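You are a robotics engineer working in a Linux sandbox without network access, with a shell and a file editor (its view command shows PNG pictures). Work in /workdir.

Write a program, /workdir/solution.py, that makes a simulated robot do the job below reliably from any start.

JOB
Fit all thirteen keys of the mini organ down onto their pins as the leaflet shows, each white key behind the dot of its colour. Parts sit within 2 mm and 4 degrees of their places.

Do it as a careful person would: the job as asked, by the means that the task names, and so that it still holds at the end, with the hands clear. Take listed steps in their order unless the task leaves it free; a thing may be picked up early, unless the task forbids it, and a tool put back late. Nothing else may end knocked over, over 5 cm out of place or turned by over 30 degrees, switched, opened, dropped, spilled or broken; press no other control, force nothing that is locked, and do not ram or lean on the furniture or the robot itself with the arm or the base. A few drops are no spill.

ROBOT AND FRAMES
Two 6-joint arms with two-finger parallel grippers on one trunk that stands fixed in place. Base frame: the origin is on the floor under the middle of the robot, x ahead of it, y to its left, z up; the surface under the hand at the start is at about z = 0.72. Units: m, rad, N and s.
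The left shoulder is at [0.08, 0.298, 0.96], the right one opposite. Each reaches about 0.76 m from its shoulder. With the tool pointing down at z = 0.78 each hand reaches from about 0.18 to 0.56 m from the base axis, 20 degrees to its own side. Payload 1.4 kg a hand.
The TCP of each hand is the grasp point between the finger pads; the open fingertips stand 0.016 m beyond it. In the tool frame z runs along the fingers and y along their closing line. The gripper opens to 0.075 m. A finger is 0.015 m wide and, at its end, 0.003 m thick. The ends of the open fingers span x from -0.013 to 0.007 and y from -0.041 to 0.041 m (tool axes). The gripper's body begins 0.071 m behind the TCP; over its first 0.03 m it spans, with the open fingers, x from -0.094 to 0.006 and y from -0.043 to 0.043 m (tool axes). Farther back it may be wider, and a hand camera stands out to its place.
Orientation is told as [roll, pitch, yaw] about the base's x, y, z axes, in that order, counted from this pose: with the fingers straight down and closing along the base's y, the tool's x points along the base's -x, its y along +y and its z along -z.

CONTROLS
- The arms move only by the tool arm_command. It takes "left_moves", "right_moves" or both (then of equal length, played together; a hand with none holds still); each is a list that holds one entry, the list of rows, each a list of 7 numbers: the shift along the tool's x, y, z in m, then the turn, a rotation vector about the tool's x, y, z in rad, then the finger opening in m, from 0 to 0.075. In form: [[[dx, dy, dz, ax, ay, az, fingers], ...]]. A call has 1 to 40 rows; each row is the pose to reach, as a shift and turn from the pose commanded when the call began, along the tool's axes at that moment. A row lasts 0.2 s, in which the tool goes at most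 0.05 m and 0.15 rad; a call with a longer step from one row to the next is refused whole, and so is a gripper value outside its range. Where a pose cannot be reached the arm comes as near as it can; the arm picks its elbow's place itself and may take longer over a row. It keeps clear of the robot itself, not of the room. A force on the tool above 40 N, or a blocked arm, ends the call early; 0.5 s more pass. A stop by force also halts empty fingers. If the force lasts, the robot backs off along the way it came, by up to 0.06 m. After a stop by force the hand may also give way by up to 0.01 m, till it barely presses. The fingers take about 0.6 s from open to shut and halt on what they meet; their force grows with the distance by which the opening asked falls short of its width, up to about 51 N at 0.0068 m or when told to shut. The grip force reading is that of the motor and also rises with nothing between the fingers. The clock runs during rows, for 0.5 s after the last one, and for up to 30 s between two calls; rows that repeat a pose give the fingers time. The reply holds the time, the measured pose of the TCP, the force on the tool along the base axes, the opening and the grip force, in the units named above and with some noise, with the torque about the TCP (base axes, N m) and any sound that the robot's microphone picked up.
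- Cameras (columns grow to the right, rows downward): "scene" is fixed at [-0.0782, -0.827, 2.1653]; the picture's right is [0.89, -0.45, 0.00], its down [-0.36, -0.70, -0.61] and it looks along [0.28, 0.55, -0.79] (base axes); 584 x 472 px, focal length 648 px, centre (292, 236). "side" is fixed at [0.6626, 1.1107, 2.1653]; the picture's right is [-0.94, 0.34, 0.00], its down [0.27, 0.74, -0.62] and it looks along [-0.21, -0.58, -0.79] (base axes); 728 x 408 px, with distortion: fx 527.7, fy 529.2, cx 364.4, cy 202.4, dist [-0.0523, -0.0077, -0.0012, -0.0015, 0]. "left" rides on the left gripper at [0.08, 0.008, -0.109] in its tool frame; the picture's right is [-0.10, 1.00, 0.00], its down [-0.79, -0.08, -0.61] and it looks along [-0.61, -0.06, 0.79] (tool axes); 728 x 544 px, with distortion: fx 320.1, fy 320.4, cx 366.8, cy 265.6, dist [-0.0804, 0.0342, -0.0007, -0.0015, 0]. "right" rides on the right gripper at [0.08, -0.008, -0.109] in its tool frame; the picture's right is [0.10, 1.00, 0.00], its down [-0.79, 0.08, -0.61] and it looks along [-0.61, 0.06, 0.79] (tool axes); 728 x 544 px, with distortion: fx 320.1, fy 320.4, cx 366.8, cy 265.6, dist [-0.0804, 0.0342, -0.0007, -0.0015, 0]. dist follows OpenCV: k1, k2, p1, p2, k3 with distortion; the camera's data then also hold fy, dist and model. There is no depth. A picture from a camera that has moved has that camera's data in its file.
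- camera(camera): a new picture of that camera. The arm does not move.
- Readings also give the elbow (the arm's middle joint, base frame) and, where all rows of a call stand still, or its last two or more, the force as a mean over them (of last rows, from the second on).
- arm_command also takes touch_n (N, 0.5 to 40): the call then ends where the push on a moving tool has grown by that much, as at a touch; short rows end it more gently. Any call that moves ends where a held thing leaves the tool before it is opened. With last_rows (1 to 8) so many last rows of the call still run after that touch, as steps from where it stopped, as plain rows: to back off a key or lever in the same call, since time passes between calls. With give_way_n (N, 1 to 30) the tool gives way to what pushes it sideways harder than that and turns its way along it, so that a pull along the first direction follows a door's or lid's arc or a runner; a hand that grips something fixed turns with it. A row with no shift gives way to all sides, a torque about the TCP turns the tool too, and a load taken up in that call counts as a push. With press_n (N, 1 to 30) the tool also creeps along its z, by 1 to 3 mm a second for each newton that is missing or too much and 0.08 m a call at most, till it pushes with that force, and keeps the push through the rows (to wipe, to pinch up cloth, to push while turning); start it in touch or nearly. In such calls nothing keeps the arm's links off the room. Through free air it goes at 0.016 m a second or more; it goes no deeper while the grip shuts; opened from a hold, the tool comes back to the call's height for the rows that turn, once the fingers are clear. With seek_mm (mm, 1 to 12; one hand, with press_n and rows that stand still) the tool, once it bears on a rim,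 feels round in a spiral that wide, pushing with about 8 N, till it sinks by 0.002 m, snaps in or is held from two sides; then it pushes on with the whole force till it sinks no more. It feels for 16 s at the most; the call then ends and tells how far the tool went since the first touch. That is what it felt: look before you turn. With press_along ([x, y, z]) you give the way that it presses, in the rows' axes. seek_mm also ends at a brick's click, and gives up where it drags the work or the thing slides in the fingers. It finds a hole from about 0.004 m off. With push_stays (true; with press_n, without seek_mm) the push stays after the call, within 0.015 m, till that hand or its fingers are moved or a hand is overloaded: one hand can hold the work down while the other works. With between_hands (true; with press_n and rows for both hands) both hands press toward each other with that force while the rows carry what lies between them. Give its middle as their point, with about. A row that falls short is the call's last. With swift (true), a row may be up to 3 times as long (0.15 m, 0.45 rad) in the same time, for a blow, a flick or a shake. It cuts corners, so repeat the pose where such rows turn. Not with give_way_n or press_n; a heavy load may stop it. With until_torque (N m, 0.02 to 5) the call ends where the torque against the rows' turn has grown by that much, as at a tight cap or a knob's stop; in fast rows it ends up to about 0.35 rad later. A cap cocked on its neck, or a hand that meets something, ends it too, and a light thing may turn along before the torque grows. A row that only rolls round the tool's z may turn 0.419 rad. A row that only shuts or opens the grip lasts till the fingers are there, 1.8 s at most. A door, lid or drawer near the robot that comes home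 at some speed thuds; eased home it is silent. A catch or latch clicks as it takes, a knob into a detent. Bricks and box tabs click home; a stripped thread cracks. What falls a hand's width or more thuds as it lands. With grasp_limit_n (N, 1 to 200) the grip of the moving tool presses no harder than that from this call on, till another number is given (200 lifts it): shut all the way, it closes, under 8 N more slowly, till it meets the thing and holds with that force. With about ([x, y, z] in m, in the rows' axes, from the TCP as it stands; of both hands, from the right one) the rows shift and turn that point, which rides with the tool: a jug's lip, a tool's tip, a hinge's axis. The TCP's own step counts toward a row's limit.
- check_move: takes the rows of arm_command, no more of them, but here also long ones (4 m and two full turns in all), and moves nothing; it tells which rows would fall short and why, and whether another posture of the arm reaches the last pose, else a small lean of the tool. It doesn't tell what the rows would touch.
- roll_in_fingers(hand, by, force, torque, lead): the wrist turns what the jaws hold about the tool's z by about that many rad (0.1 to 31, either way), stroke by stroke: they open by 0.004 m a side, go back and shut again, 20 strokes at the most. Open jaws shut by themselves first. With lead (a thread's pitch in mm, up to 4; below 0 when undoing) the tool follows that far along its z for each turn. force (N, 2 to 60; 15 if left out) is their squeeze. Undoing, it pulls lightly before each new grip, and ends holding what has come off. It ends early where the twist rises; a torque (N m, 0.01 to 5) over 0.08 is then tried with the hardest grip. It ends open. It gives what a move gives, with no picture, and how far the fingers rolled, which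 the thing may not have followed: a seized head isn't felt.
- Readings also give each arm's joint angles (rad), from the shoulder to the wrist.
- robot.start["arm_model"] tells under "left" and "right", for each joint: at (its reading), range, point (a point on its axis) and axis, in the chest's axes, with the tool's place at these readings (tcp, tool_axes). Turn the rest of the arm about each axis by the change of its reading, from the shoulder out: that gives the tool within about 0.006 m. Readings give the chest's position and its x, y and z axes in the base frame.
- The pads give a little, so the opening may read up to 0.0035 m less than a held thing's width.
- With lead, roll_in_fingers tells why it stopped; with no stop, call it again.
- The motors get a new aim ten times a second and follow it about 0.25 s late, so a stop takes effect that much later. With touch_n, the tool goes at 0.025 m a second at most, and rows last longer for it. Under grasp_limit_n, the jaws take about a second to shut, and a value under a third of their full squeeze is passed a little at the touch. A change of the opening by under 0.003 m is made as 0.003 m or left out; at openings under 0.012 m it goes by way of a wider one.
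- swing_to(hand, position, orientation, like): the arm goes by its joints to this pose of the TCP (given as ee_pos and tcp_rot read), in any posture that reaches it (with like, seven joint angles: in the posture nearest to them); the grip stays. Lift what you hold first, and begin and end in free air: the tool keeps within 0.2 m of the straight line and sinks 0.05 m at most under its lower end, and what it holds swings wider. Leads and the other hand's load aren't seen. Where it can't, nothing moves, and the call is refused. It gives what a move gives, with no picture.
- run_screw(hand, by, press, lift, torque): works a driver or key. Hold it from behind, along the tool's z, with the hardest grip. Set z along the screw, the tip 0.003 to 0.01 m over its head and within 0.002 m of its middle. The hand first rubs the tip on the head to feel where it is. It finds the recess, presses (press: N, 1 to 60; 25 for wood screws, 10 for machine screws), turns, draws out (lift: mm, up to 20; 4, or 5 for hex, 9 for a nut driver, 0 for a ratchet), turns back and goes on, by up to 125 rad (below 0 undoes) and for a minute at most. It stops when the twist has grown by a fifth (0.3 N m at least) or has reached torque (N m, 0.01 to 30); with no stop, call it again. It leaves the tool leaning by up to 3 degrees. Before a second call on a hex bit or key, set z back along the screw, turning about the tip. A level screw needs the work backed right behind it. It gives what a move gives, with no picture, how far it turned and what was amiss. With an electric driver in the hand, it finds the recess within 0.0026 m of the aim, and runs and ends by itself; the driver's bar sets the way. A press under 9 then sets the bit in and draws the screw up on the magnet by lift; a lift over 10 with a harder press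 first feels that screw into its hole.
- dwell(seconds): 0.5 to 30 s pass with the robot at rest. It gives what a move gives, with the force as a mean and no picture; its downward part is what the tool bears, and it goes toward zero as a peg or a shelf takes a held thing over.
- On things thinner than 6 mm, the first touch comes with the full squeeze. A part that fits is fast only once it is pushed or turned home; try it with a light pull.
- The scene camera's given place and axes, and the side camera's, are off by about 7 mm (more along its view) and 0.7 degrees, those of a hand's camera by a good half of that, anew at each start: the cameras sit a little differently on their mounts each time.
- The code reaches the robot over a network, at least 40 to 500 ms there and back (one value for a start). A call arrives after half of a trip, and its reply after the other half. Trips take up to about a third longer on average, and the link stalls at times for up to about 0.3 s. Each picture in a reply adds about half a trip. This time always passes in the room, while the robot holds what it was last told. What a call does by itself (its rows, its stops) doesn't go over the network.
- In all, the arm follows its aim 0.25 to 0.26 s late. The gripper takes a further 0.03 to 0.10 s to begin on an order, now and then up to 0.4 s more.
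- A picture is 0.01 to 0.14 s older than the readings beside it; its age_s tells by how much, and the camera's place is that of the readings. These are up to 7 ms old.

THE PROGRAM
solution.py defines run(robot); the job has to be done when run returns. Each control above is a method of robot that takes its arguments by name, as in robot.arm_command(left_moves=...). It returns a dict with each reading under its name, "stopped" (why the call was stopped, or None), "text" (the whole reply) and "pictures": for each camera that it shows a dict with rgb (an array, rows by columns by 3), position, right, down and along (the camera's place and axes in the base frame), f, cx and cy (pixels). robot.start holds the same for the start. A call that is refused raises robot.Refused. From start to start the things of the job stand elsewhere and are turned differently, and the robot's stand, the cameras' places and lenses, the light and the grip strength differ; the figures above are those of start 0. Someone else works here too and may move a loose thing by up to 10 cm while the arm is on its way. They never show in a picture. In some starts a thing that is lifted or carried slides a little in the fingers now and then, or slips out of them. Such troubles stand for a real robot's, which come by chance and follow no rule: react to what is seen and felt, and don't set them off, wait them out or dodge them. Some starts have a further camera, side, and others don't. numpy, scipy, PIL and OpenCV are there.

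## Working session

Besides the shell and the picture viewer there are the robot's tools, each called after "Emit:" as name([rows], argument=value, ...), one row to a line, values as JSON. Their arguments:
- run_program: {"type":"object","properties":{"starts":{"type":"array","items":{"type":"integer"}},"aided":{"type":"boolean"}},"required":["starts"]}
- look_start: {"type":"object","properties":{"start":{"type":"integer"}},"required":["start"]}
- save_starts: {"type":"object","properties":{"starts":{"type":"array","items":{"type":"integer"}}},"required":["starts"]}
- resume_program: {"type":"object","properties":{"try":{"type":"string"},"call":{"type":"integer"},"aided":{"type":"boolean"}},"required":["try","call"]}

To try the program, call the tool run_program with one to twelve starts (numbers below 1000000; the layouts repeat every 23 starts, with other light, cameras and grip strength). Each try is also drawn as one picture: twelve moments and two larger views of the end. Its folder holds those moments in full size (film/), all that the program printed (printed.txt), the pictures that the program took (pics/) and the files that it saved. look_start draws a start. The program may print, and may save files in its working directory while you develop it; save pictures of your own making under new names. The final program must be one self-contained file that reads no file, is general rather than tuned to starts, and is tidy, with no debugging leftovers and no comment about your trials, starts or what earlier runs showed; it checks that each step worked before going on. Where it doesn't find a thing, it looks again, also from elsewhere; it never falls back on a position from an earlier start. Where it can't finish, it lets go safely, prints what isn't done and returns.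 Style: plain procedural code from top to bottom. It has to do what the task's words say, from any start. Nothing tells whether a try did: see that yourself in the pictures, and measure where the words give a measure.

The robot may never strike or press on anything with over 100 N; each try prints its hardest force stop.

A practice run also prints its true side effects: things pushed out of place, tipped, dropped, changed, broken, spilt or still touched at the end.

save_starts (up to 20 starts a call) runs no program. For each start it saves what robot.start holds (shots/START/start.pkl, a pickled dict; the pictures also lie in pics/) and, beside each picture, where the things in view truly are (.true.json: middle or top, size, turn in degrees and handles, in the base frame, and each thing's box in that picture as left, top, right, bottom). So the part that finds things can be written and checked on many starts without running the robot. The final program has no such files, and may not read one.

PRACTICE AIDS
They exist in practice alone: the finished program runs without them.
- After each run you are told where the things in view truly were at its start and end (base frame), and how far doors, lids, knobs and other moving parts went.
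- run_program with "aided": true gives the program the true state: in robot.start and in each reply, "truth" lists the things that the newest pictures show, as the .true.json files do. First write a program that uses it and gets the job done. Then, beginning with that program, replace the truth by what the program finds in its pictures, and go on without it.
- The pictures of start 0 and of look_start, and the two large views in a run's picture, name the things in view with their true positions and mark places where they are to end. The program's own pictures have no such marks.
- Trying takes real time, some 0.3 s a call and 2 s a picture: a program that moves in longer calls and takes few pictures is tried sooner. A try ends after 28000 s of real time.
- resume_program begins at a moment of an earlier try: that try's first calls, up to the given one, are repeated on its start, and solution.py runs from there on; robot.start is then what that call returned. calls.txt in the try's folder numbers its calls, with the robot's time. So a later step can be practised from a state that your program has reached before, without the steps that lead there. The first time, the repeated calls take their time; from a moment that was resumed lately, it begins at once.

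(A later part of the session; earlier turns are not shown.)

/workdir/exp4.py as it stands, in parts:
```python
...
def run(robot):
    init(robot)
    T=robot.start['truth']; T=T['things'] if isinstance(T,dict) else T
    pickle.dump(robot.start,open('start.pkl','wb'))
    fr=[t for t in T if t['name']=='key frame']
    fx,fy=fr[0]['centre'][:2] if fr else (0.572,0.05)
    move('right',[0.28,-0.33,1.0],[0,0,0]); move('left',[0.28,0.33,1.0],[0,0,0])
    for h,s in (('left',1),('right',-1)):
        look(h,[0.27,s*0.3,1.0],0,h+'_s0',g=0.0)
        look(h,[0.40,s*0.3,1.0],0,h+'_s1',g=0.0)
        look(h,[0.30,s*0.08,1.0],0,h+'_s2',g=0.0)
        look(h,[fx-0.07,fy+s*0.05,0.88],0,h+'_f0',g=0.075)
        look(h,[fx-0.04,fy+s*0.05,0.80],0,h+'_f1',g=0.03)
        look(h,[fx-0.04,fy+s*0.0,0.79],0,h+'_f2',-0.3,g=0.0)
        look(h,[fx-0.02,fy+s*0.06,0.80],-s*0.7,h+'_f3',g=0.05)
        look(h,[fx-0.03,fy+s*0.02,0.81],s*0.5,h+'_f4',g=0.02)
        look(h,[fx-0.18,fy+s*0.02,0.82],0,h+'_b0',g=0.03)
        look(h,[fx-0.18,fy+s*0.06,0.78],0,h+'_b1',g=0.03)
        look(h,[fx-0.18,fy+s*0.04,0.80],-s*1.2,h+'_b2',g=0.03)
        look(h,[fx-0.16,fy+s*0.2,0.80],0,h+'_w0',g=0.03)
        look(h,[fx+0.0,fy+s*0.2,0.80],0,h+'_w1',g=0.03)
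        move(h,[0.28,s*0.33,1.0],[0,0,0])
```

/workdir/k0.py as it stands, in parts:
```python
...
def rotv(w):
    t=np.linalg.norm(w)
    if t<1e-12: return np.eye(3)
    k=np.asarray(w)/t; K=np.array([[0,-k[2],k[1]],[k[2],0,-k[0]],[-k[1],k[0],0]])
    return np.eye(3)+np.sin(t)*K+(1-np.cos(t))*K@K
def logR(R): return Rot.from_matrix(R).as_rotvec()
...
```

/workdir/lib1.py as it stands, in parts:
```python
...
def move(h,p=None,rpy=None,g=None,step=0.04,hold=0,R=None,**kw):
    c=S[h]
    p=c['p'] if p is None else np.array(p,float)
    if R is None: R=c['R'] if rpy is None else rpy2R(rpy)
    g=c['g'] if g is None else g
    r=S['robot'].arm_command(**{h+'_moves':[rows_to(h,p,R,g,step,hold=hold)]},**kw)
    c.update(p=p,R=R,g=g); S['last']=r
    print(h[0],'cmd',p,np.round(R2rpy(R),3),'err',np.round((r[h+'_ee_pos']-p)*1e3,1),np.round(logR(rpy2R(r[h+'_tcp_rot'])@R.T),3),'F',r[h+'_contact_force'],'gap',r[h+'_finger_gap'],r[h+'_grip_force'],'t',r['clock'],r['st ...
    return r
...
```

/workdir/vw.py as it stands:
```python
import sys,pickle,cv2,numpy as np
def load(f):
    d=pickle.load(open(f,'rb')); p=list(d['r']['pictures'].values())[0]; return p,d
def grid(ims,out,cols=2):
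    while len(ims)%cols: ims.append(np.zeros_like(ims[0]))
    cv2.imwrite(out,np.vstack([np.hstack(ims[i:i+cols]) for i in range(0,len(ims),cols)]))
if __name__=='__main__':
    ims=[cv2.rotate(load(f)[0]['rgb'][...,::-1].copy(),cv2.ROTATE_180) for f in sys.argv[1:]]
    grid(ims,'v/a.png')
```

View /workdir/v/a.png

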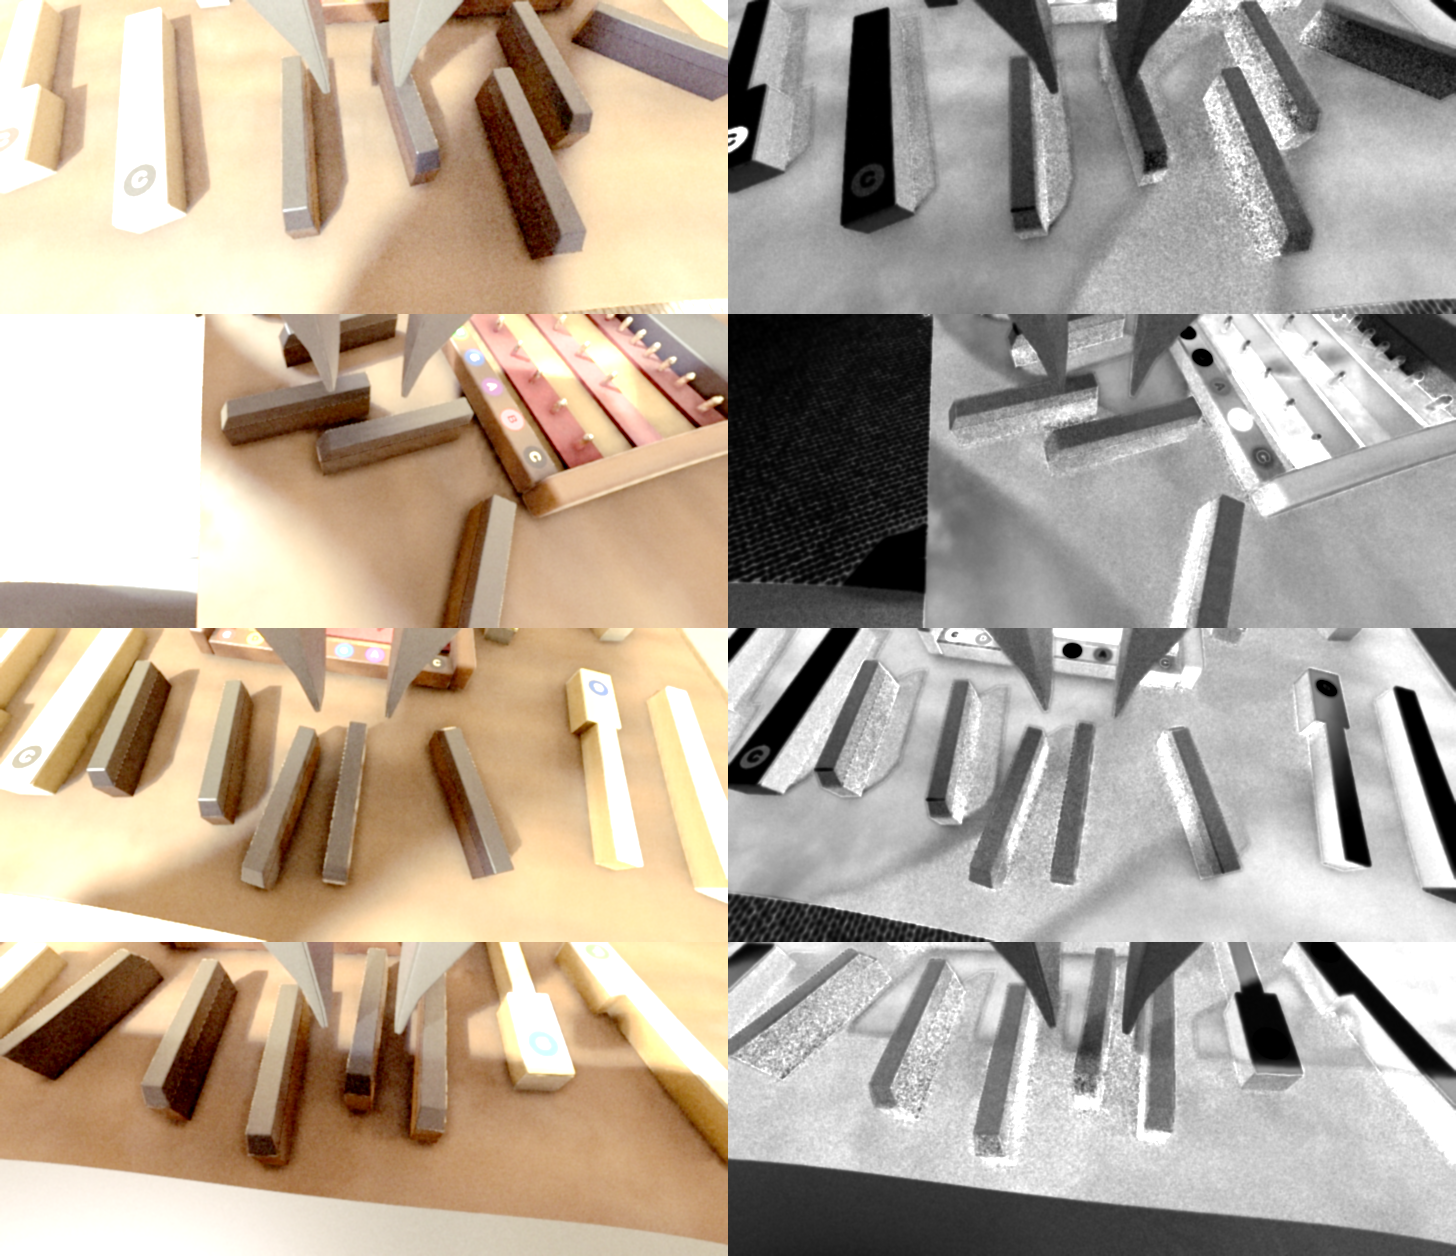

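```bash
cd /workdir
cat > vis.py <<'E'
import numpy as np, cv2, pickle
from k0 import *
def pose(R,t):
    T=np.eye(4);T[:3,:3]=R;T[:3,3]=t;return T
def inv(T): return pose(T[:3,:3].T,-T[:3,:3].T@T[:3,3])
def app(T,P): return P@T[:3,:3].T+T[:3,3]
def flat(x,y,yaw,z=0.72): return pose(rotv([0,0,yaw]),[x,y,z])
def twist(v): return pose(rotv(v[3:6]),v[:3])
def make_view(p):
    U,_,V=np.linalg.svd(np.array([p['right'],p['down'],p['along']]).T)
    raw=cv2.GaussianBlur(p['rgb'].astype(np.float32),(0,0),0.7)
    return dict(T=pose(U@V,p['position']),raw=raw,log=np.log(raw+6),rgb=p['rgb'],
                K=(p['f'],p.get('fy',p['f']),p['cx'],p['cy']),dist=np.array(p.get('dist',[0]*5),float))
def project(v,C):
    z=np.maximum(C[...,2],1e-3);x=np.clip(C[...,0]/z,-3,3);y=np.clip(C[...,1]/z,-3,3)
    k1,k2,p1,p2,k3=v['dist'];r=np.minimum(x*x+y*y,3.0);s=1+r*(k1+r*(k2+r*k3))
    fx,fy,cx,cy=v['K']
    return np.stack([fx*(x*s+2*p1*x*y+p2*(r+2*x*x))+cx-0.5,fy*(y*s+p1*(r+2*y*y)+2*p2*x*y)+cy-0.5],-1)
def unproject(v,uv):
    fx,fy,cx,cy=v['K']
    n=cv2.undistortPointsIter(np.array(uv,float).reshape(-1,1,2),np.array([[fx,0,cx-.5],[0,fy,cy-.5],[0,0,1]]),v['dist'],None,None,(3,30,1e-9))[:,0]
    return np.c_[n,np.ones(len(n))]
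def sample(im,uv):
    uv=uv.astype(np.float32)
    return cv2.remap(im,uv[...,0],uv[...,1],cv2.INTER_LINEAR,borderMode=cv2.BORDER_REPLICATE)
def seg(a,b,out,face,w,step=3.0,trim=1.0,n=None):
    a=np.array(a,float);b=np.array(b,float);L=np.linalg.norm(b-a);t=(b-a)/L
    n=n or max(2,int(L/step))
    P=a+np.linspace(trim,L-trim,n)[:,None]*t
    return np.c_[P*1e-3,np.tile(np.r_[t,out,face,w],(n,1))]
def ring(c,r,w,n=16):
    a=np.arange(n)*2*np.pi/n;o=np.c_[np.cos(a),np.sin(a),0*a]
    return np.c_[(np.array(c)+r*o)*1e-3,-np.sin(a),np.cos(a),0*a,o,np.tile(np.r_[0,0,1,w],(n,1))]
def moved(E,T):
    R=T[:3,:3]
    return np.c_[app(T,E[:,:3]),E[:,3:6]@R.T,E[:,6:9]@R.T,E[:,9:12]@R.T,E[:,12:]]
def image_edges(v,C):
    uv=project(v,C[:,:3]);t=project(v,C[:,:3]+1e-4*C[:,3:6])-uv;o=project(v,C[:,:3]+1e-4*C[:,6:9])-uv
    n=np.c_[t[:,1],-t[:,0]];n/=np.linalg.norm(n,axis=1)[:,None]+1e-12
    n*=np.where((n*o).sum(1)<0,-1,1)[:,None]
    H,W=v['raw'].shape[:2]
    ok=(C[:,2]>0.02)&(uv[:,0]>4)&(uv[:,0]<W-5)&(uv[:,1]>4)&(uv[:,1]<H-5)&((C[:,9:12]*C[:,:3]).sum(1)<=-0.05*np.linalg.norm(C[:,:3],axis=1)*np.linalg.norm(C[:,9:12],axis=1))
    return uv,n,ok
def blocked(P,boxes):
    out=np.zeros(len(P),bool)
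    for T,lo,hi in boxes:
        Ti=inv(T);o=Ti[:3,3];d=P@Ti[:3,:3].T;d=np.where(np.abs(d)<1e-9,1e-9,d)
        a=(lo-o)/d;b=(hi-o)/d
        t0=np.minimum(a,b).max(1);t1=np.maximum(a,b).min(1)
        out|=(t0<t1)&(t1>0)&(t0<1-0.002/np.linalg.norm(P,axis=1))
    return out
def find_edges(v,uv,n,W,reach):
    r=int(np.ceil(reach))+3;k=np.arange(-r,r+1)
    g=uv[:,None]+k[None,:,None]*n[:,None]
    t=np.c_[n[:,1],-n[:,0]][:,None]
    raw=(sample(v['raw'],g)+sample(v['raw'],g+1.2*t)+sample(v['raw'],g-1.2*t))/3
    L=np.log(raw+6)
    d=L[:,:-2]-L[:,2:]
    s=np.where(np.abs(W).sum(1)[:,None]>0,(d*W[:,None]).sum(2),np.linalg.norm(d,axis=2)*0.6)
    peak=(s[:,2:-2]>=s[:,1:-3])&(s[:,2:-2]>=s[:,3:-1])
    sc=np.sqrt(np.maximum(s[:,2:-2],0))*peak*np.exp(-0.5*(k[3:-3]/reach)**2)
    j=sc.argmax(1)+3;i=np.arange(len(uv))
    strength=np.where(sc.max(1)>0,s[i,j-1],0)
    w=raw[i[:,None],j[:,None]+np.arange(-3,4)]
    stepv=w[:,1]-w[:,5]
    gr=np.maximum(((w[:,:-1]-w[:,1:])*stepv[:,None]).sum(2),0)**2
    sub=(gr*(np.arange(6)-2.5)).sum(1)/(gr.sum(1)+1e-9)
    return k[j]+sub,strength
def draw(v,C,ok=None,scale=2,gamma=0.7):
    uv,n,o=image_edges(v,C)
    if ok is not None: o&=ok
    im=cv2.resize((255*(v['rgb'][...,::-1]/255.)**gamma).astype(np.uint8),None,fx=scale,fy=scale,interpolation=cv2.INTER_CUBIC)
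    for p in uv[o]: cv2.circle(im,(int(round(((p[0]+.5)*scale-.5)*16)),int(round(((p[1]+.5)*scale-.5)*16))),14,(255,255,0),-1,cv2.LINE_AA,4)
    return cv2.rotate(im,cv2.ROTATE_180)
E
cat > geo.py <<'E'
from vis import *
NAMES=['red','orange','yellow','green','blue','purple','pink','black']
G=dict(head=48.5,hw=11.25,H=20.8,dotx=16.,dotr=7.5)
TL=[(11.25,-1.85),(6.55,-6.55),(1.85,-11.25),(11.25,-1.18),(7.9,-4.54),(4.54,-7.9),(1.18,-11.25),(11.25,-11.25)]
for i,(a,b) in enumerate(TL): G['tl%d'%i]=a;G['tr%d'%i]=b
WH=(0,0.3,0.7);ANY=(0,0,0);UP=(0,0,1)
def white(i,G=G):
    h,w,H=G['head'],G['hw'],G['H'];l,r=G['tl%d'%i],G['tr%d'%i];L=135
    if i in (0,3,7): l=w
    if i in (2,6,7): r=-w
    E=[seg((0,w,H),(h,w,H),(0,1,0),UP,WH,n=14),seg((0,-w,H),(h,-w,H),(0,-1,0),UP,WH,n=14),
       seg((h,l,H),(L,l,H),(0,1,0),UP,WH,n=24),seg((h,r,H),(L,r,H),(0,-1,0),UP,WH,n=24),
       seg((L,l,H),(L,r,H),(1,0,0),UP,WH,n=6,trim=2),ring((G['dotx'],0,H),G['dotr'],ANY),
       seg((0,w,H),(0,-w,H),(-1,0,0),UP,WH,n=6,trim=2),
       seg((0,w,0),(0,-w,0),(0,0,-1),(-1,0,0),WH,n=6,trim=2)]
    if i not in (0,3,7): E.append(seg((h,l,H),(h,w,H),(1,0,0),UP,WH,n=3))
    if i not in (2,6,7): E.append(seg((h,r,H),(h,-w,H),(1,0,0),UP,WH,n=3))
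    E=np.vstack(E);E[:,0]-=0.0675
    return E
def truth(d):
    T=d['r']['truth'];return T['things'] if isinstance(T,dict) else T
def all_truth(s):
    import json
    th={}
    for c in ['scene','side','left','right']:
        for t in json.load(open(f'shots/{s%23}/pics/000_{c}.true.json'))['things']:
            if 'size' in t: th[(t['name'],tuple(t['centre']))]=t
    return list(th.values())
def tpose(t): return flat(t['centre'][0],t['centre'][1],np.radians(t['yaw']+90))
def grip_mask(v,uv,gap,h):
    c=(355 if h=='left' else 378);hw=gap*1200
    a=np.abs(uv[:,0]-c)
    return ((uv[:,1]>355)&(a<200+hw*0.7))|((uv[:,1]>205)&(a>hw-25)&(a<hw+25+(uv[:,1]-205)*0.85))
E
cat > t1.py <<'E'
from geo import *
import vw,glob,sys
rng=np.random.default_rng(0)
def coarse(v,E,T0,gap,h):
    best=T0
    for sig,n,amp in ((6,3000,1),(3,1500,0.3)):
        ch=cv2.GaussianBlur(v['log']@np.float32(WH),(0,0),sig);gx=cv2.Sobel(ch,-1,1,0)/8*sig;gy=cv2.Sobel(ch,-1,0,1)/8*sig
        C=moved(E,inv(best));uv,nn,ok=image_edges(v,C);ok&=~grip_mask(v,uv,gap,h)&(np.abs(C[:,12:15]).sum(1)>0)
        P=C[ok,:3][::2];nn=nn[ok][::2]
        if len(P)<20: return None
        D=rng.normal(size=(n,6))*np.r_[.006,.006,.006,.04,.04,.04]*amp;D[0]=0
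        Rs=Rot.from_rotvec(D[:,3:]).as_matrix()
        U=project(v,np.einsum('nij,pj->npi',Rs,P)+D[:,None,:3])
        s=np.minimum(-(sample(gx,U)*nn[:,0]+sample(gy,U)*nn[:,1]),0.4).sum(1)
        best=best@inv(twist(D[s.argmax()]))
    return best
def refine(v,E,T,gap,h,reaches=(10,6,4,3,2,2),boxes=()):
    for reach in reaches:
        C=moved(E,inv(T));uv,n,ok=image_edges(v,C);ok&=~grip_mask(v,uv,gap,h)
        ok&=~blocked(C[:,:3],[(inv(T)@B,lo,hi) for B,lo,hi in boxes])
        off,st=find_edges(v,uv[ok],n[ok],C[ok,12:15],reach)
        P=C[ok,:3]
        J=np.stack([((project(v,app(twist(np.eye(6)[k]*1e-5),P))-uv[ok])*n[ok]).sum(1)/1e-5 for k in range(6)],1)
        d=np.zeros(6)
        for it in range(4):
            r=off-J@d;w=np.minimum(st/0.3,1)*(st>0.08)/(1+(r/(0.3*reach))**2)**2
            d=np.linalg.solve((J.T*w)@J+np.diag(1/np.r_[.01,.01,.01,.05,.05,.05]**2),(J.T*w)@off)
        T=T@inv(twist(d))
    return T,np.sqrt((w*r*r).sum()/w.sum()),(np.abs(r)<1)[st>0.08].sum()/len(r),len(r)
if __name__=='__main__':
  res={}
  for s in (2,4,9,12):
    th=all_truth(s)
    E=np.vstack([moved(white(NAMES.index(t['name'][:-8])),tpose(t)) for t in th if 'dot' in t['name']])
    for f in sorted(glob.glob(f'runs/006_start{s}/*t_*.pkl')):
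        if 'start.pkl' in f: continue
        p,d=vw.load(f);v=make_view(p);h='left' if 'left' in f else 'right';gap=d['last'][h+'_finger_gap']
        T=coarse(v,E,v['T'],gap,h)
        if T is None: continue
        T,rms,fr,n=refine(v,E,T,gap,h)
        res[f]=T
        print(f[10:-4],'%.2f %.2f %d'%(rms,fr,n),np.round((T[:3,3]-v['T'][:3,3])*1e3,1),np.round(np.degrees(logR(T[:3,:3]@v['T'][:3,:3].T)),1))
  pickle.dump(res,open('poses.pkl','wb'))
E
time python3 t1.py > t1.out; head -52 t1.out
```

```text
tart2/left_b0 0.34 0.89 494 [ 1.9 -1.9 -0.9] [ 0.5 -0.   0.5]
tart2/left_b1 0.33 0.81 431 [ 0.6 -2.5  0.4] [0.3 0.  0.4]
tart2/left_f0 0.28 0.90 509 [ 1.6 -1.6 -1.1] [0.2 0.  0.2]
tart2/left_f1 0.25 0.81 426 [ 1.1 -0.7 -2.1] [ 0.2 -0.1  0.1]
tart2/left_f2 0.25 0.92 336 [ 0.4  0.9 -1.4] [0.1 0.  0.3]
tart2/left_f3 0.16 0.81 127 [ 0.5 -3.3 -0.8] [ 0.4 -0.1  0.2]
tart2/left_f4 0.21 0.95 221 [-0.8  1.2 -1.4] [-0.1 -0.3 -0.1]
tart2/left_s0 0.27 0.83 590 [-0.6 -2.4 -0.6] [ 0.3 -0.5  0.4]
tart2/left_s1 0.30 0.96 641 [ 1.1 -0.7  0. ] [ 0.2 -0.1  0.4]
tart2/left_s2 0.29 0.91 764 [ 1.  -2.2 -1.9] [ 0.4 -0.2  0.3]
tart2/left_w0 0.28 0.72 304 [ 1.6 -1.2  0.7] [-0.   0.2  0.2]
tart2/left_w1 0.24 0.93 181 [-0.6 -4.9 -3.6] [ 1.2 -1.   0.4]
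tart2/right_b0 0.29 0.85 517 [ -7.4   5.5 -11.2] [-0.7 -2.8  0.5]
tart2/right_b1 0.29 0.65 348 [-6.2  7.4 -9.4] [-1.  -2.7  1. ]
tart2/right_f0 0.27 0.95 444 [-5.7  7.8 -8. ] [-0.8 -2.3  0.1]
tart2/right_f1 0.25 0.84 326 [-7.3  7.7 -7.6] [-0.9 -2.3  0.3]
tart2/right_f2 0.24 0.94 323 [-5.6  6.9 -8.7] [-0.8 -2.3  0. ]
tart2/right_f3 0.30 0.70 197 [-8.6  6.1 -2.8] [-1.4 -2.3  0.1]
tart2/right_s0 0.29 0.93 420 [-7.9  3.7 -8. ] [-1.4 -2.3  0.5]
tart2/right_s1 0.31 0.93 359 [-6.   3.1 -5.6] [-1.3 -1.8  0.5]
tart2/right_s2 0.30 0.90 705 [-7.3  5.9 -8.1] [-0.6 -2.7  0.6]
tart2/right_w0 0.28 0.72 218 [-8.4  4.9 -8.7] [-1.  -2.9  1. ]
tart2/right_w1 0.22 0.96 125 [-7.1  8.6 -4.7] [-1.4 -1.9  0.4]
tart4/left_b0 0.34 0.78 518 [ 0.8  3.2 -6.2] [-0.5 -0.2  0.1]
tart4/left_b1 0.26 0.86 406 [ 0.3  2.5 -6.1] [-0.6 -0.3 -0.1]
tart4/left_f0 0.26 0.87 489 [ 0.   2.6 -6.6] [-0.6 -0.3 -0.1]
tart4/left_f1 0.24 0.79 333 [ 0.8  3.6 -5.6] [-0.7  0.1 -0.2]
tart4/left_f2 0.28 0.87 303 [ 1.8  5.1 -5.1] [-0.5  0.2 -0.3]
tart4/left_f3 0.19 0.77 191 [ 2.   1.2 -6. ] [-0.3  0.4 -0.1]
tart4/left_f4 0.27 0.85 307 [-0.9  2.7 -6.3] [-0.6 -0.3 -0.1]
tart4/left_s0 0.31 0.86 697 [ 0.3  3.1 -6.1] [-1.  -0.5 -0.1]
tart4/left_s1 0.27 0.75 602 [-0.4  3.3 -6.5] [-1.  -0.5 -0.1]
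tart4/left_s2 0.31 0.90 744 [-0.5  1.9 -6.9] [-0.5 -0.3 -0. ]
tart4/left_w0 0.27 0.75 322 [ 1.1  2.6 -5.5] [-0.9 -0.3 -0.2]
tart4/left_w1 0.25 0.92 168 [ 1.   5.2 -5.9] [-1.4 -0.1 -0.4]
tart4/right_b0 0.26 0.84 511 [  7.5 -12.9   0.7] [-1.8  0.9  2.5]
tart4/right_b1 0.28 0.72 355 [  5.4 -12.8   1.7] [-1.6  1.   2.8]
tart4/right_f0 0.24 0.94 411 [  4.4 -12.1   1.9] [-2.7  1.5  2.4]
tart4/right_f1 0.25 0.84 342 [  3.  -12.7   2.3] [-2.5  1.7  2.6]
tart4/right_f2 0.23 0.88 319 [  3.3 -13.9  -0.7] [-3.4  1.5  2.3]
tart4/right_f3 0.25 0.82 195 [  9.8 -11.6   1.7] [-2.3  0.7  2.7]
tart4/right_s0 0.25 0.95 478 [ 2.7 -8.7  3.6] [0.4 1.1 2.6]
tart4/right_s1 0.27 0.97 474 [ 3.9 -9.9  6.2] [0.2 1.5 2.7]
tart4/right_s2 0.27 0.93 675 [ 3.8 -8.3  3.7] [-1.2  0.9  2.6]
tart4/right_w0 0.29 0.87 206 [  5.1 -12.4   3.9] [-0.7  1.5  3.5]
tart4/right_w1 0.28 0.91 138 [  1.9 -10.3   4.4] [-1.3  1.5  2.6]
tart9/left_b0 0.24 0.85 535 [ 1.3 -1.4 -8. ] [-1.1  0.2  2.1]
tart9/left_b1 0.24 0.76 456 [ 0.4 -1.7 -7.5] [-1.2  0.1  1.9]
tart9/left_f0 0.25 0.83 584 [ 0.4 -1.6 -7.8] [-1.2  0.   1.9]
tart9/left_f1 0.24 0.82 321 [ 0.5 -0.7 -8. ] [-1.3 -0.   1.9]
tart9/left_f2 0.22 0.74 268 [ 2.8  0.1 -6.4] [-1.6  0.4  1.8]
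tart9/left_f3 0.22 0.79 185 [-3.9 -2.7 -8.1] [-0.9  0.1  2.1]
real	0m6.375s
user	0m6.243s
sys	0m0.473s
```

```bash
cd /workdir; cat > t2.py <<'E'
from geo import *
import vw,glob
res=pickle.load(open('poses.pkl','rb'))
def rect(v,T,F,z,xs,ys):
    X,Y=np.meshgrid(xs,ys,indexing='ij');P=np.stack([X,Y,0*X+z],-1)*1e-3
    uv=project(v,app(inv(T)@F,P));return sample(v['rgb'],uv).astype(np.float32),uv
xs=np.arange(110,-110,-0.25);ys=np.arange(115,-115,-0.25)
o=[]
for z in (10,18):
    A=[]
    for s in (2,4,9,12):
        F=tpose([t for t in all_truth(s) if t['name']=='key frame'][0])
        for f in res:
            if f'start{s}/' in f and ('_f' in f or '_s2' in f):
                p,d=vw.load(f);v=make_view(p);h='left' if 'left' in f else 'right'
                im,uv=rect(v,res[f],F,z,xs,ys)
                bad=grip_mask(v,uv.reshape(-1,2),d['last'][h+'_finger_gap'],h).reshape(uv.shape[:2])|(uv[...,0]<0)|(uv[...,0]>727)|(uv[...,1]<0)
                A.append((im*~bad[...,None],~bad))
    m=sum(a for a,b in A)/np.maximum(sum(b*1 for a,b in A),1)[...,None]
    m=(255*(m[...,::-1]/255)**0.7).astype(np.uint8).copy()
    for x in range(-100,101,20):
        cv2.putText(m,str(x),(0,int((110-x)*4)+4),0,0.45,(255,255,0),1);cv2.line(m,(35,int((110-x)*4)),(45,int((110-x)*4)),(255,255,0))
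        cv2.putText(m,str(x),(int((115-x)*4)-10,14),0,0.45,(255,255,0),1);cv2.line(m,(int((115-x)*4),18),(int((115-x)*4),28),(255,255,0))
    o.append(m)
vw.grid(o,'v/a.png')
E
python3 t2.py
```

```text
(no output)
```

View /workdir/v/a.png

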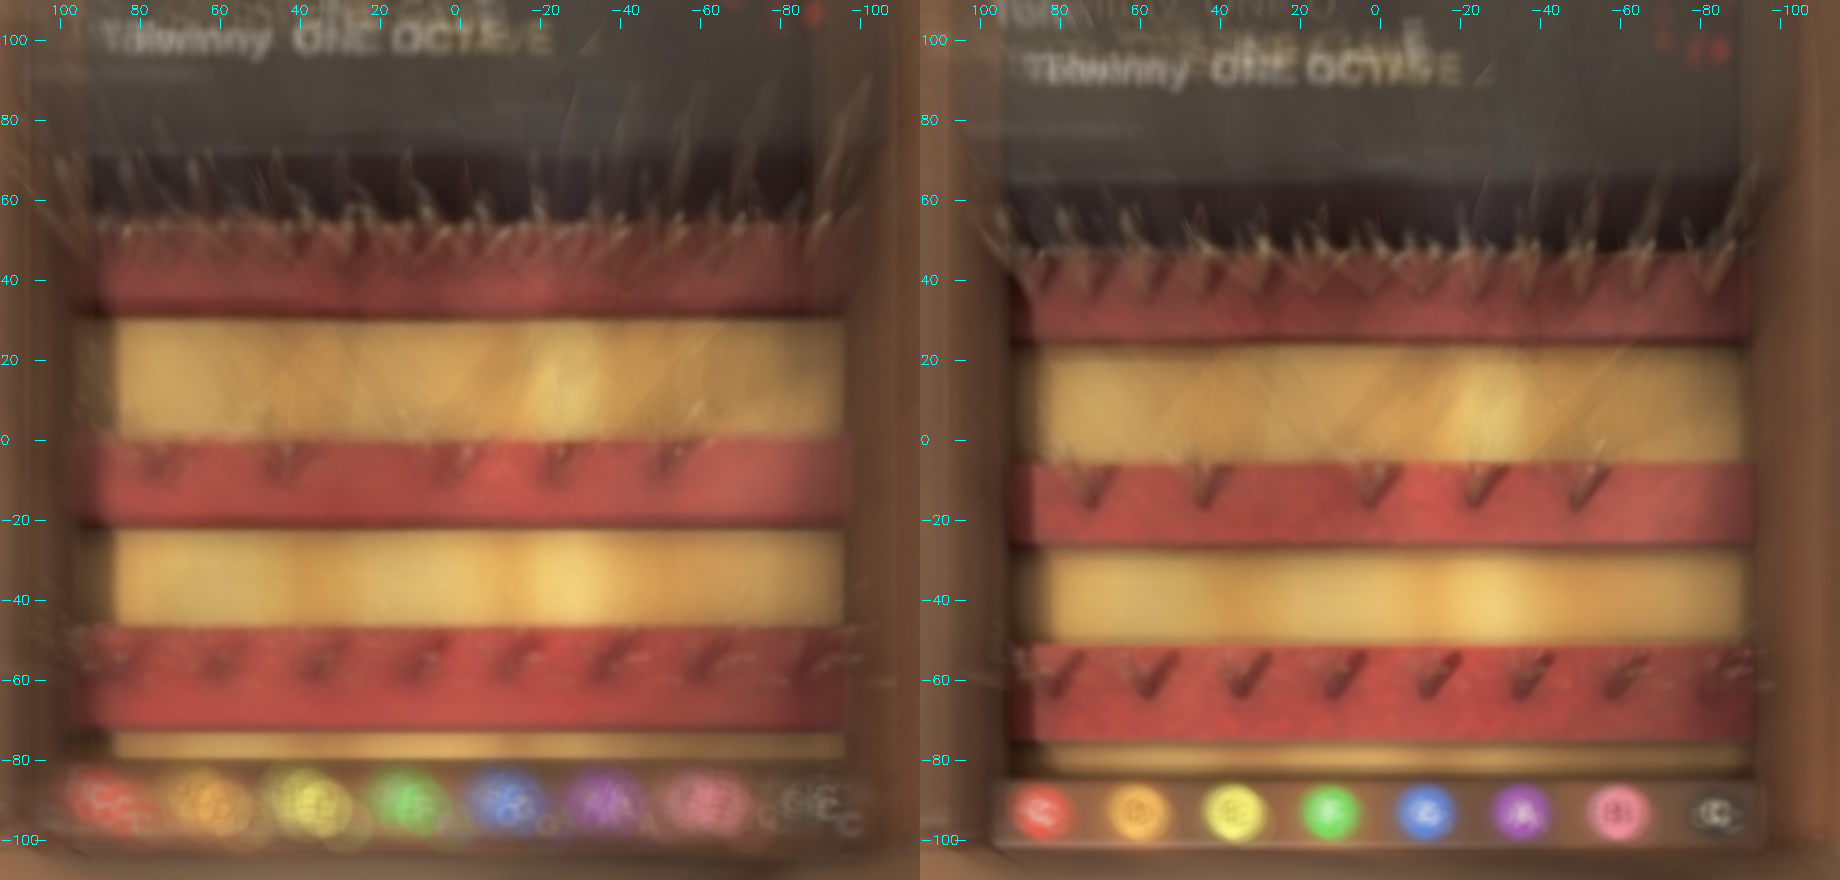

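```bash
cd /workdir; cat >> geo.py <<'E'
G.update(zb=10.,zf=14.,f0=-73.,f1=-49.,m0=-22.5,m1=-3.,r0=30.5,px=53.,zp=31.,zr=21.,rx0=-102.,rx1=-85.5,fdx=-94.,fdr=6.5,iw=95.,pitch=23.5,zc=33.)
G.update(sL=42.5,sw=6.5,stw=5.2,sH=32.,sh=21.,sfx=-35.,srx=42.5)
YR=(-1,1,0);NEU=(-1,0.5,0.5)
def frame(G=G):
    g=G;w=88;E=[]
    ln=lambda x,z,o,W,face=UP,n=30:seg((x,-w,z),(x,w,z),o,face,W,n=n)
    for x in (g['f1'],g['m1']): E.append(ln(x,g['zf'],(-1,0,0),YR))
    for x in (g['f0'],g['m0'],g['r0']): E.append(ln(x,g['zb'],(1,0,0),(0,0.8,0)))
    E.append(ln(g['px'],g['zf'],(1,0,0),(1,-0.3,-0.3)))
    E.append(ln(g['px'],g['zp'],(0,0,-1),(0,0.5,0.5)))
    E.append(ln(g['rx1'],g['zr'],(-1,0,0),(0,0.8,0)))
    for i in range(8): E.append(ring((g['fdx'],(3.5-i)*g['pitch'],g['zr']),g['fdr'],ANY,n=12))
    for s in (1,-1):
        for a,b in ((g['f1']+7,g['m0']-1),(g['m1']+9,g['r0']-1)):
            E.append(seg((a,s*g['iw'],g['zb']),(b,s*g['iw'],g['zb']),(0,s,0),(0,-s,0),(0,0.8,0),n=6))
    return np.vstack(E)
def sharp(G=G):
    g=G;L,w,t,H,h,f,r=g['sL'],g['sw'],g['stw'],g['sH'],g['sh'],g['sfx'],g['srx'];DK=(-0.7,-0.3,0)
    E=[seg((r,t,H),(r,-t,H),(1,0,0),UP,ANY,n=5,trim=1.5),seg((f,t,H),(f,-t,H),(-1,0,0),UP,ANY,n=5,trim=1.5),
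       seg((-L,w,h),(-L,-w,h),(-1,0,-1),(-1,0,0.7),ANY,n=5,trim=1.5)]
    for s in (1,-1):
        E+=[seg((f,s*t,H),(r,s*t,H),(0,s,0),UP,NEU,n=22),seg((f,s*t,H),(-L,s*w,h),(0,s,0),(-1,0,0.7),ANY,n=4),
            seg((-L,s*w,0),(L,s*w,0),(0,0,-1),(0,s,0),DK,n=16),
            seg((s*L,w,0),(s*L,-w,0),(0,0,-1),(s,0,0),DK,n=4),
            seg((L,s*w,0),(L,s*w,h),(1,0,0),(0,s,0),DK,n=6),seg((r,s*t,H),(L,s*w,h),(1,0,0),(0,s,0.1),DK,n=3),
            seg((-L,s*w,0),(-L,s*w,h),(-1,0,0),(0,s,0),DK,n=6)]
    return np.vstack(E)
def model(name,G=G):
    return frame(G) if name=='key frame' else sharp(G) if name=='sharp key' else white(NAMES.index(name[:-8]),G)
def boxes(name):
    b=lambda *a:(np.array(a[:3])*1e-3,np.array(a[3:])*1e-3)
    if name=='key frame': return [b(-103,95.5,0,103,109,33),b(-103,-109,0,103,-95.5,33),b(-102,-95,0,-86,95,G['zr']-.7)]
    if name=='sharp key': return [b(-42,-6,0,42,6,21),b(-35,-4.7,21,41.5,4.7,31.5)]
    i=NAMES.index(name[:-8]);return [b(-67,-11,0.3,-19.5,11,20.3),b(-19.5,G['tr%d'%i]+.3,0.3,67,G['tl%d'%i]-.3,20.3)]
E
cat > t3.py <<'E'
from geo import *
import vw,glob,scipy.sparse as sp,scipy.sparse.linalg as spl
res=pickle.load(open('poses.pkl','rb'))
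fs=[f for f in res if '_s' not in f.split('/')[-1]]
V={};OB={}
for f in fs:
    p,d=vw.load(f);h='left' if 'left' in f else 'right';s=int(f.split('start')[1].split('/')[0])
    v=make_view(p);del v['log'];V[f]=(v,h,d['last'][h+'_finger_gap'],s)
    if s not in OB: OB[s]=[[t['name'],np.r_[t['centre'][:2],np.radians(t['yaw']+90)],np.zeros(3)] for t in all_truth(s) if 'key' in t['name']]
keys=[k for k in G if k not in ('tl0','tl3','tl7','tr2','tr6','tr7','zc','sL')]
G['bloom']=0.;keys.append('bloom')
G0=dict(G)
names=sorted({o[0] for o in OB[2]})
oi={(s,j):len(keys)+3*k for k,(s,j) in enumerate((s,j) for s in OB for j in range(len(OB[s])))}
ci={f:len(keys)+3*len(oi)+6*k for k,f in enumerate(fs)};N=len(keys)+3*len(oi)+6*len(fs)
for reach in (8,6,4,3,3,2,2,2):
    M={n:model(n) for n in names};dM={n:np.stack([(model(n,{**G,k:G[k]+0.01})[:,:3]-M[n][:,:3])/0.01 for k in keys],1) for n in names}
    blocks=[]
    for f in fs:
        v,h,gap,s=V[f];Ti=inv(res[f])
        B=[(Ti@flat(*(o[1]+o[2])),lo,hi) for o in OB[s] for lo,hi in boxes(o[0])]
        for j,o in enumerate(OB[s]):
            T=Ti@flat(*(o[1]+o[2]));C=moved(M[o[0]],T);uv,n,ok=image_edges(v,C)
            ok&=~grip_mask(v,uv,gap,h)&(np.linalg.norm(C[:,:3],axis=1)<0.3)
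            if ok.sum()<10: continue
            ok&=~blocked(C[:,:3],B)
            if ok.sum()<10: continue
            off,st=find_edges(v,uv[ok],n[ok],C[ok,12:15],reach);P=C[ok,:3]
            a=np.stack([((project(v,P+np.eye(3)[k]*1e-6)-uv[ok])*n[ok]).sum(1)/1e-6 for k in range(3)],1)
            Jc=np.c_[a,np.cross(P,a)];al=a@T[:3,:3];aw=a@Ti[:3,:3]
            Jo=np.c_[aw[:,:2],np.cross(M[o[0]][ok,:3],al)[:,2]];Jg=np.einsum('nkj,nj->nk',dM[o[0]][ok],al)
            isw=(np.abs(C[ok,12:15]-WH).sum(1)<1e-6)*1.0;Jg[:,-1]=isw;off=off-G['bloom']*isw
            blocks.append((np.r_[np.arange(len(keys)),oi[s,j]+np.arange(3),ci[f]+np.arange(6)],np.c_[Jg,Jo,Jc],off,st,o[0]))
    x=np.zeros(N)
    for it in range(3):
        Hh=np.zeros((N,N));b=np.zeros(N);stat={}
        for ix,J,off,st,nm in blocks:
            r=off-J@x[ix];w=np.minimum(st/0.3,1)*(st>0.08)/(1+(r/(0.3*reach))**2)**2
            Hh[np.ix_(ix,ix)]+=(J.T*w)@J;b[ix]+=(J.T*w)@off
            stat.setdefault(nm[-7:],[]).append(r[st>0.08])
        pr=np.r_[np.full(len(keys),1/3.**2),np.tile(1/np.r_[.0003,.0003,.005]**2*5,len(oi)),np.tile(1/np.r_[.01,.01,.01,.05,.05,.05]**2,len(fs))]
        cur=np.zeros(N)
        for (s,j),k in oi.items(): cur[k:k+3]=OB[s][j][2]
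        x=np.linalg.solve(Hh+np.diag(pr),b-pr*cur)
    for k,key in enumerate(keys): G[key]+=x[k]
    for (s,j),k in oi.items(): OB[s][j][2]+=x[k:k+3]
    for f in fs: res[f]=res[f]@inv(twist(x[ci[f]:ci[f]+6]))
    print(reach,{k:(round(float(np.median(np.abs(np.concatenate(a)))),2),round(float((np.abs(np.concatenate(a))<1).mean()),2)) for k,a in stat.items()})
print({k:round(float(a),2) for k,a in G.items()})
print([np.round(o[2]*[1e3,1e3,57],2) for s in OB for o in OB[s] if o[0]=='key frame'])
pickle.dump((G,res,OB),open('bundle.pkl','wb'))
E
time python3 t3.py
```

```text
8 {'dot key': (0.21, 0.92), 'arp key': (0.48, 0.74), 'y frame': (0.3, 0.74)}
6 {'dot key': (0.2, 0.94), 'arp key': (0.41, 0.8), 'y frame': (0.25, 0.78)}
4 {'dot key': (0.19, 0.94), 'arp key': (0.39, 0.82), 'y frame': (0.22, 0.82)}
3 {'dot key': (0.18, 0.94), 'arp key': (0.38, 0.84), 'y frame': (0.2, 0.84)}
3 {'dot key': (0.17, 0.94), 'arp key': (0.38, 0.84), 'y frame': (0.19, 0.84)}
2 {'dot key': (0.17, 0.96), 'arp key': (0.37, 0.86), 'y frame': (0.17, 0.88)}
2 {'dot key': (0.16, 0.96), 'arp key': (0.37, 0.86), 'y frame': (0.17, 0.88)}
2 {'dot key': (0.16, 0.96), 'arp key': (0.38, 0.86), 'y frame': (0.17, 0.88)}
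{'head': 47.89, 'hw': 11.21, 'H': 21.11, 'dotx': 16.12, 'dotr': 7.75, 'tl0': 11.25, 'tr0': -1.89, 'tl1': 7.07, 'tr1': -6.83, 'tl2': 1.74, 'tr2': -11.25, 'tl3': 11.25, 'tr3': -1.84, 'tl4': 7.24, 'tr4': -4.35, 'tl5': 4.28, 'tr5': -7.09, 'tl6': 1.75, 'tr6': -11.25, 'tl7': 11.25, 'tr7': -11.25, 'zb': 12.43, 'zf': 15.99, 'f0': -74.14, 'f1': -49.77, 'm0': -24.21, 'm1': -3.67, 'r0': 27.82, 'px': 49.45, 'zp': 35.66, 'zr': 22.43, 'rx0': -102.0, 'rx1': -85.1, 'fdx': -94.5, 'fdr': 6.5, 'iw': 94.35, 'pitch': 23.49, 'zc': 33.0, 'sL': 42.5, 'sw': 6.27, 'stw': 5.25, 'sH': 32.23, 'sh': 21.13, 'sfx': -36.61, 'srx': 42.29, 'bloom': 0.2}
[array([ 0.17, -0.03, -0.03]), array([-0.09, -0.1 , -0.02]), array([-0.04,  0.03,  0.02]), array([-0.04, -0.06, -0.05])]
real	0m7.530s
user	0m7.422s
sys	0m0.280s
```

```bash
cd /workdir; cat > t4.py <<'E'
from geo import *
import vw,glob
g,res,OB=pickle.load(open('bundle.pkl','rb'));G.update(g)
o=[]
for f,crop in (('runs/006_start2/right_f3.pkl',(0,200,728,344)),('runs/006_start4/left_f1.pkl',(0,200,728,344))):
    p,d=vw.load(f);v=make_view(p);s=int(f.split('start')[1].split('/')[0])
    Ti=inv(res[f])
    C=np.vstack([moved(model(n),Ti@flat(*(a+b))) for n,a,b in OB[s]])
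    B=[(Ti@flat(*(q[1]+q[2])),lo,hi) for q in OB[s] for lo,hi in boxes(q[0])]
    im=draw(v,C,~blocked(C[:,:3],B),scale=2,gamma=0.55)
    x,y,w,h=crop;o.append(im[2*y:2*(y+h),2*x:2*(x+w)])
vw.grid(o,'v/a.png',1)
E
python3 t4.py
```

```text
(no output)
```

View /workdir/v/a.png

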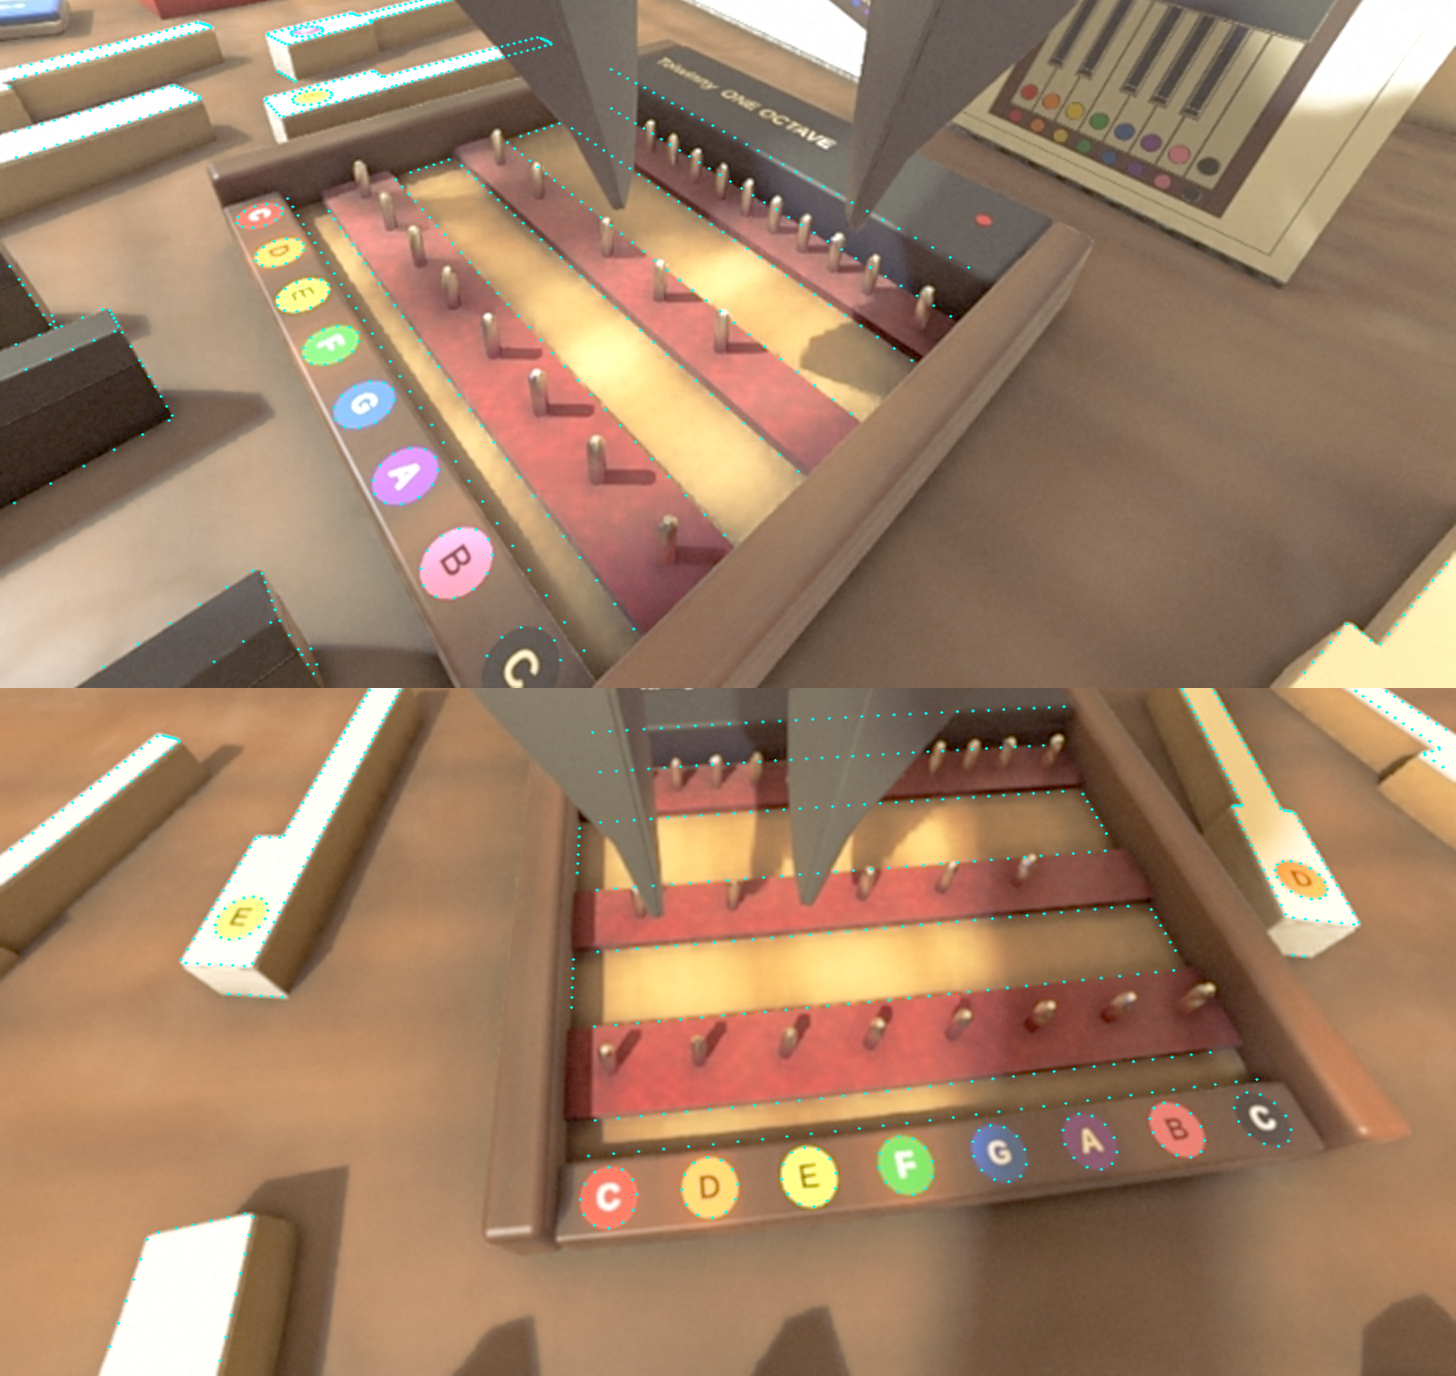

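```bash
cd /workdir; cat > t5.py <<'E'
from geo import *
import vw,glob
g,res,OB=pickle.load(open('bundle.pkl','rb'));G.update(g)
VS=[]
for f in res:
    if '_f' in f or '_w' in f:
        p,d=vw.load(f);v=make_view(p);h='left' if 'left' in f else 'right';s=int(f.split('start')[1].split('/')[0])
        F=[flat(*(a+b)) for n,a,b in OB[s] if n=='key frame'][0]
        ch=v['log'][...,1]-v['log'][...,0]
        VS.append((v,inv(res[f])@F,h,d['last'][h+'_finger_gap'],ch))
def avg(P,mode):
    A=[]
    for v,T,h,gap,ch in VS:
        C=app(T,P*1e-3);uv=project(v,C)
        bad=grip_mask(v,uv.reshape(-1,2),gap,h).reshape(uv.shape[:2])|(uv[...,0]<0)|(uv[...,0]>727)|(uv[...,1]<0)|(np.linalg.norm(C,axis=-1)>0.22)
        bad|=blocked(C.reshape(-1,3),[(T,lo,hi) for lo,hi in boxes('key frame')]).reshape(bad.shape)
        a=sample(ch,uv) if mode else sample(v['rgb'],uv).astype(float)
        a[bad]=np.nan;A.append(a)
    return np.nanmean(A,0)
o=[];ys=np.arange(95,-95,-0.125)
from scipy.signal import find_peaks
for x0 in (-62,-14,39):
    xs=np.arange(x0+8,x0-8,-0.125);X,Y=np.meshgrid(xs,ys,indexing='ij')
    for z in (18,):
        m=avg(np.stack([X,Y,0*X+z],-1),1)
        mm=cv2.GaussianBlur(m,(0,0),6)
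        row=mm[np.abs(xs-x0)<2.5].max(0);pk,_=find_peaks(row,prominence=0.05,distance=60)
        print(x0,z,[(round(float(xs[np.abs(xs-x0)<3.5][mm[np.abs(xs-x0)<3.5,k].argmax()]),1),round(float(ys[k]),1)) for k in pk])
        o.append(cv2.cvtColor(np.clip((m+1.3)/1.1*255,0,255).astype(np.uint8),cv2.COLOR_GRAY2BGR))
    zs=np.arange(36,12,-0.125);Z,Y=np.meshgrid(zs,ys,indexing='ij')
    m=avg(np.stack([0*Z+x0,Y,Z],-1),0);m=(255*(np.nan_to_num(m)[...,::-1]/255)**0.7).astype(np.uint8).copy()
    for z in (16,20,24,28,32): cv2.putText(m,'-%d'%z,(0,int((36-z)*8)+4),0,0.45,(255,255,0),1)
    o.append(m)
vw.grid(o,'v/a.png',1)
E
python3 t5.py 2>/dev/null
```

```text
-62 18 [(-58.6, 85.9), (-58.6, 61.1), (-58.6, 37.2), (-58.6, 12.4), (-59.5, -12.1), (-58.6, -37.0), (-58.6, -61.9), (-59.4, -77.1), (-58.6, -86.4)]
-14 18 [(-11.8, 74.4), (-10.6, 45.0), (-12.2, 2.9), (-10.6, -23.9), (-11.1, -50.5)]
39 18 [(42.4, 86.5), (42.4, -80.0)]
```

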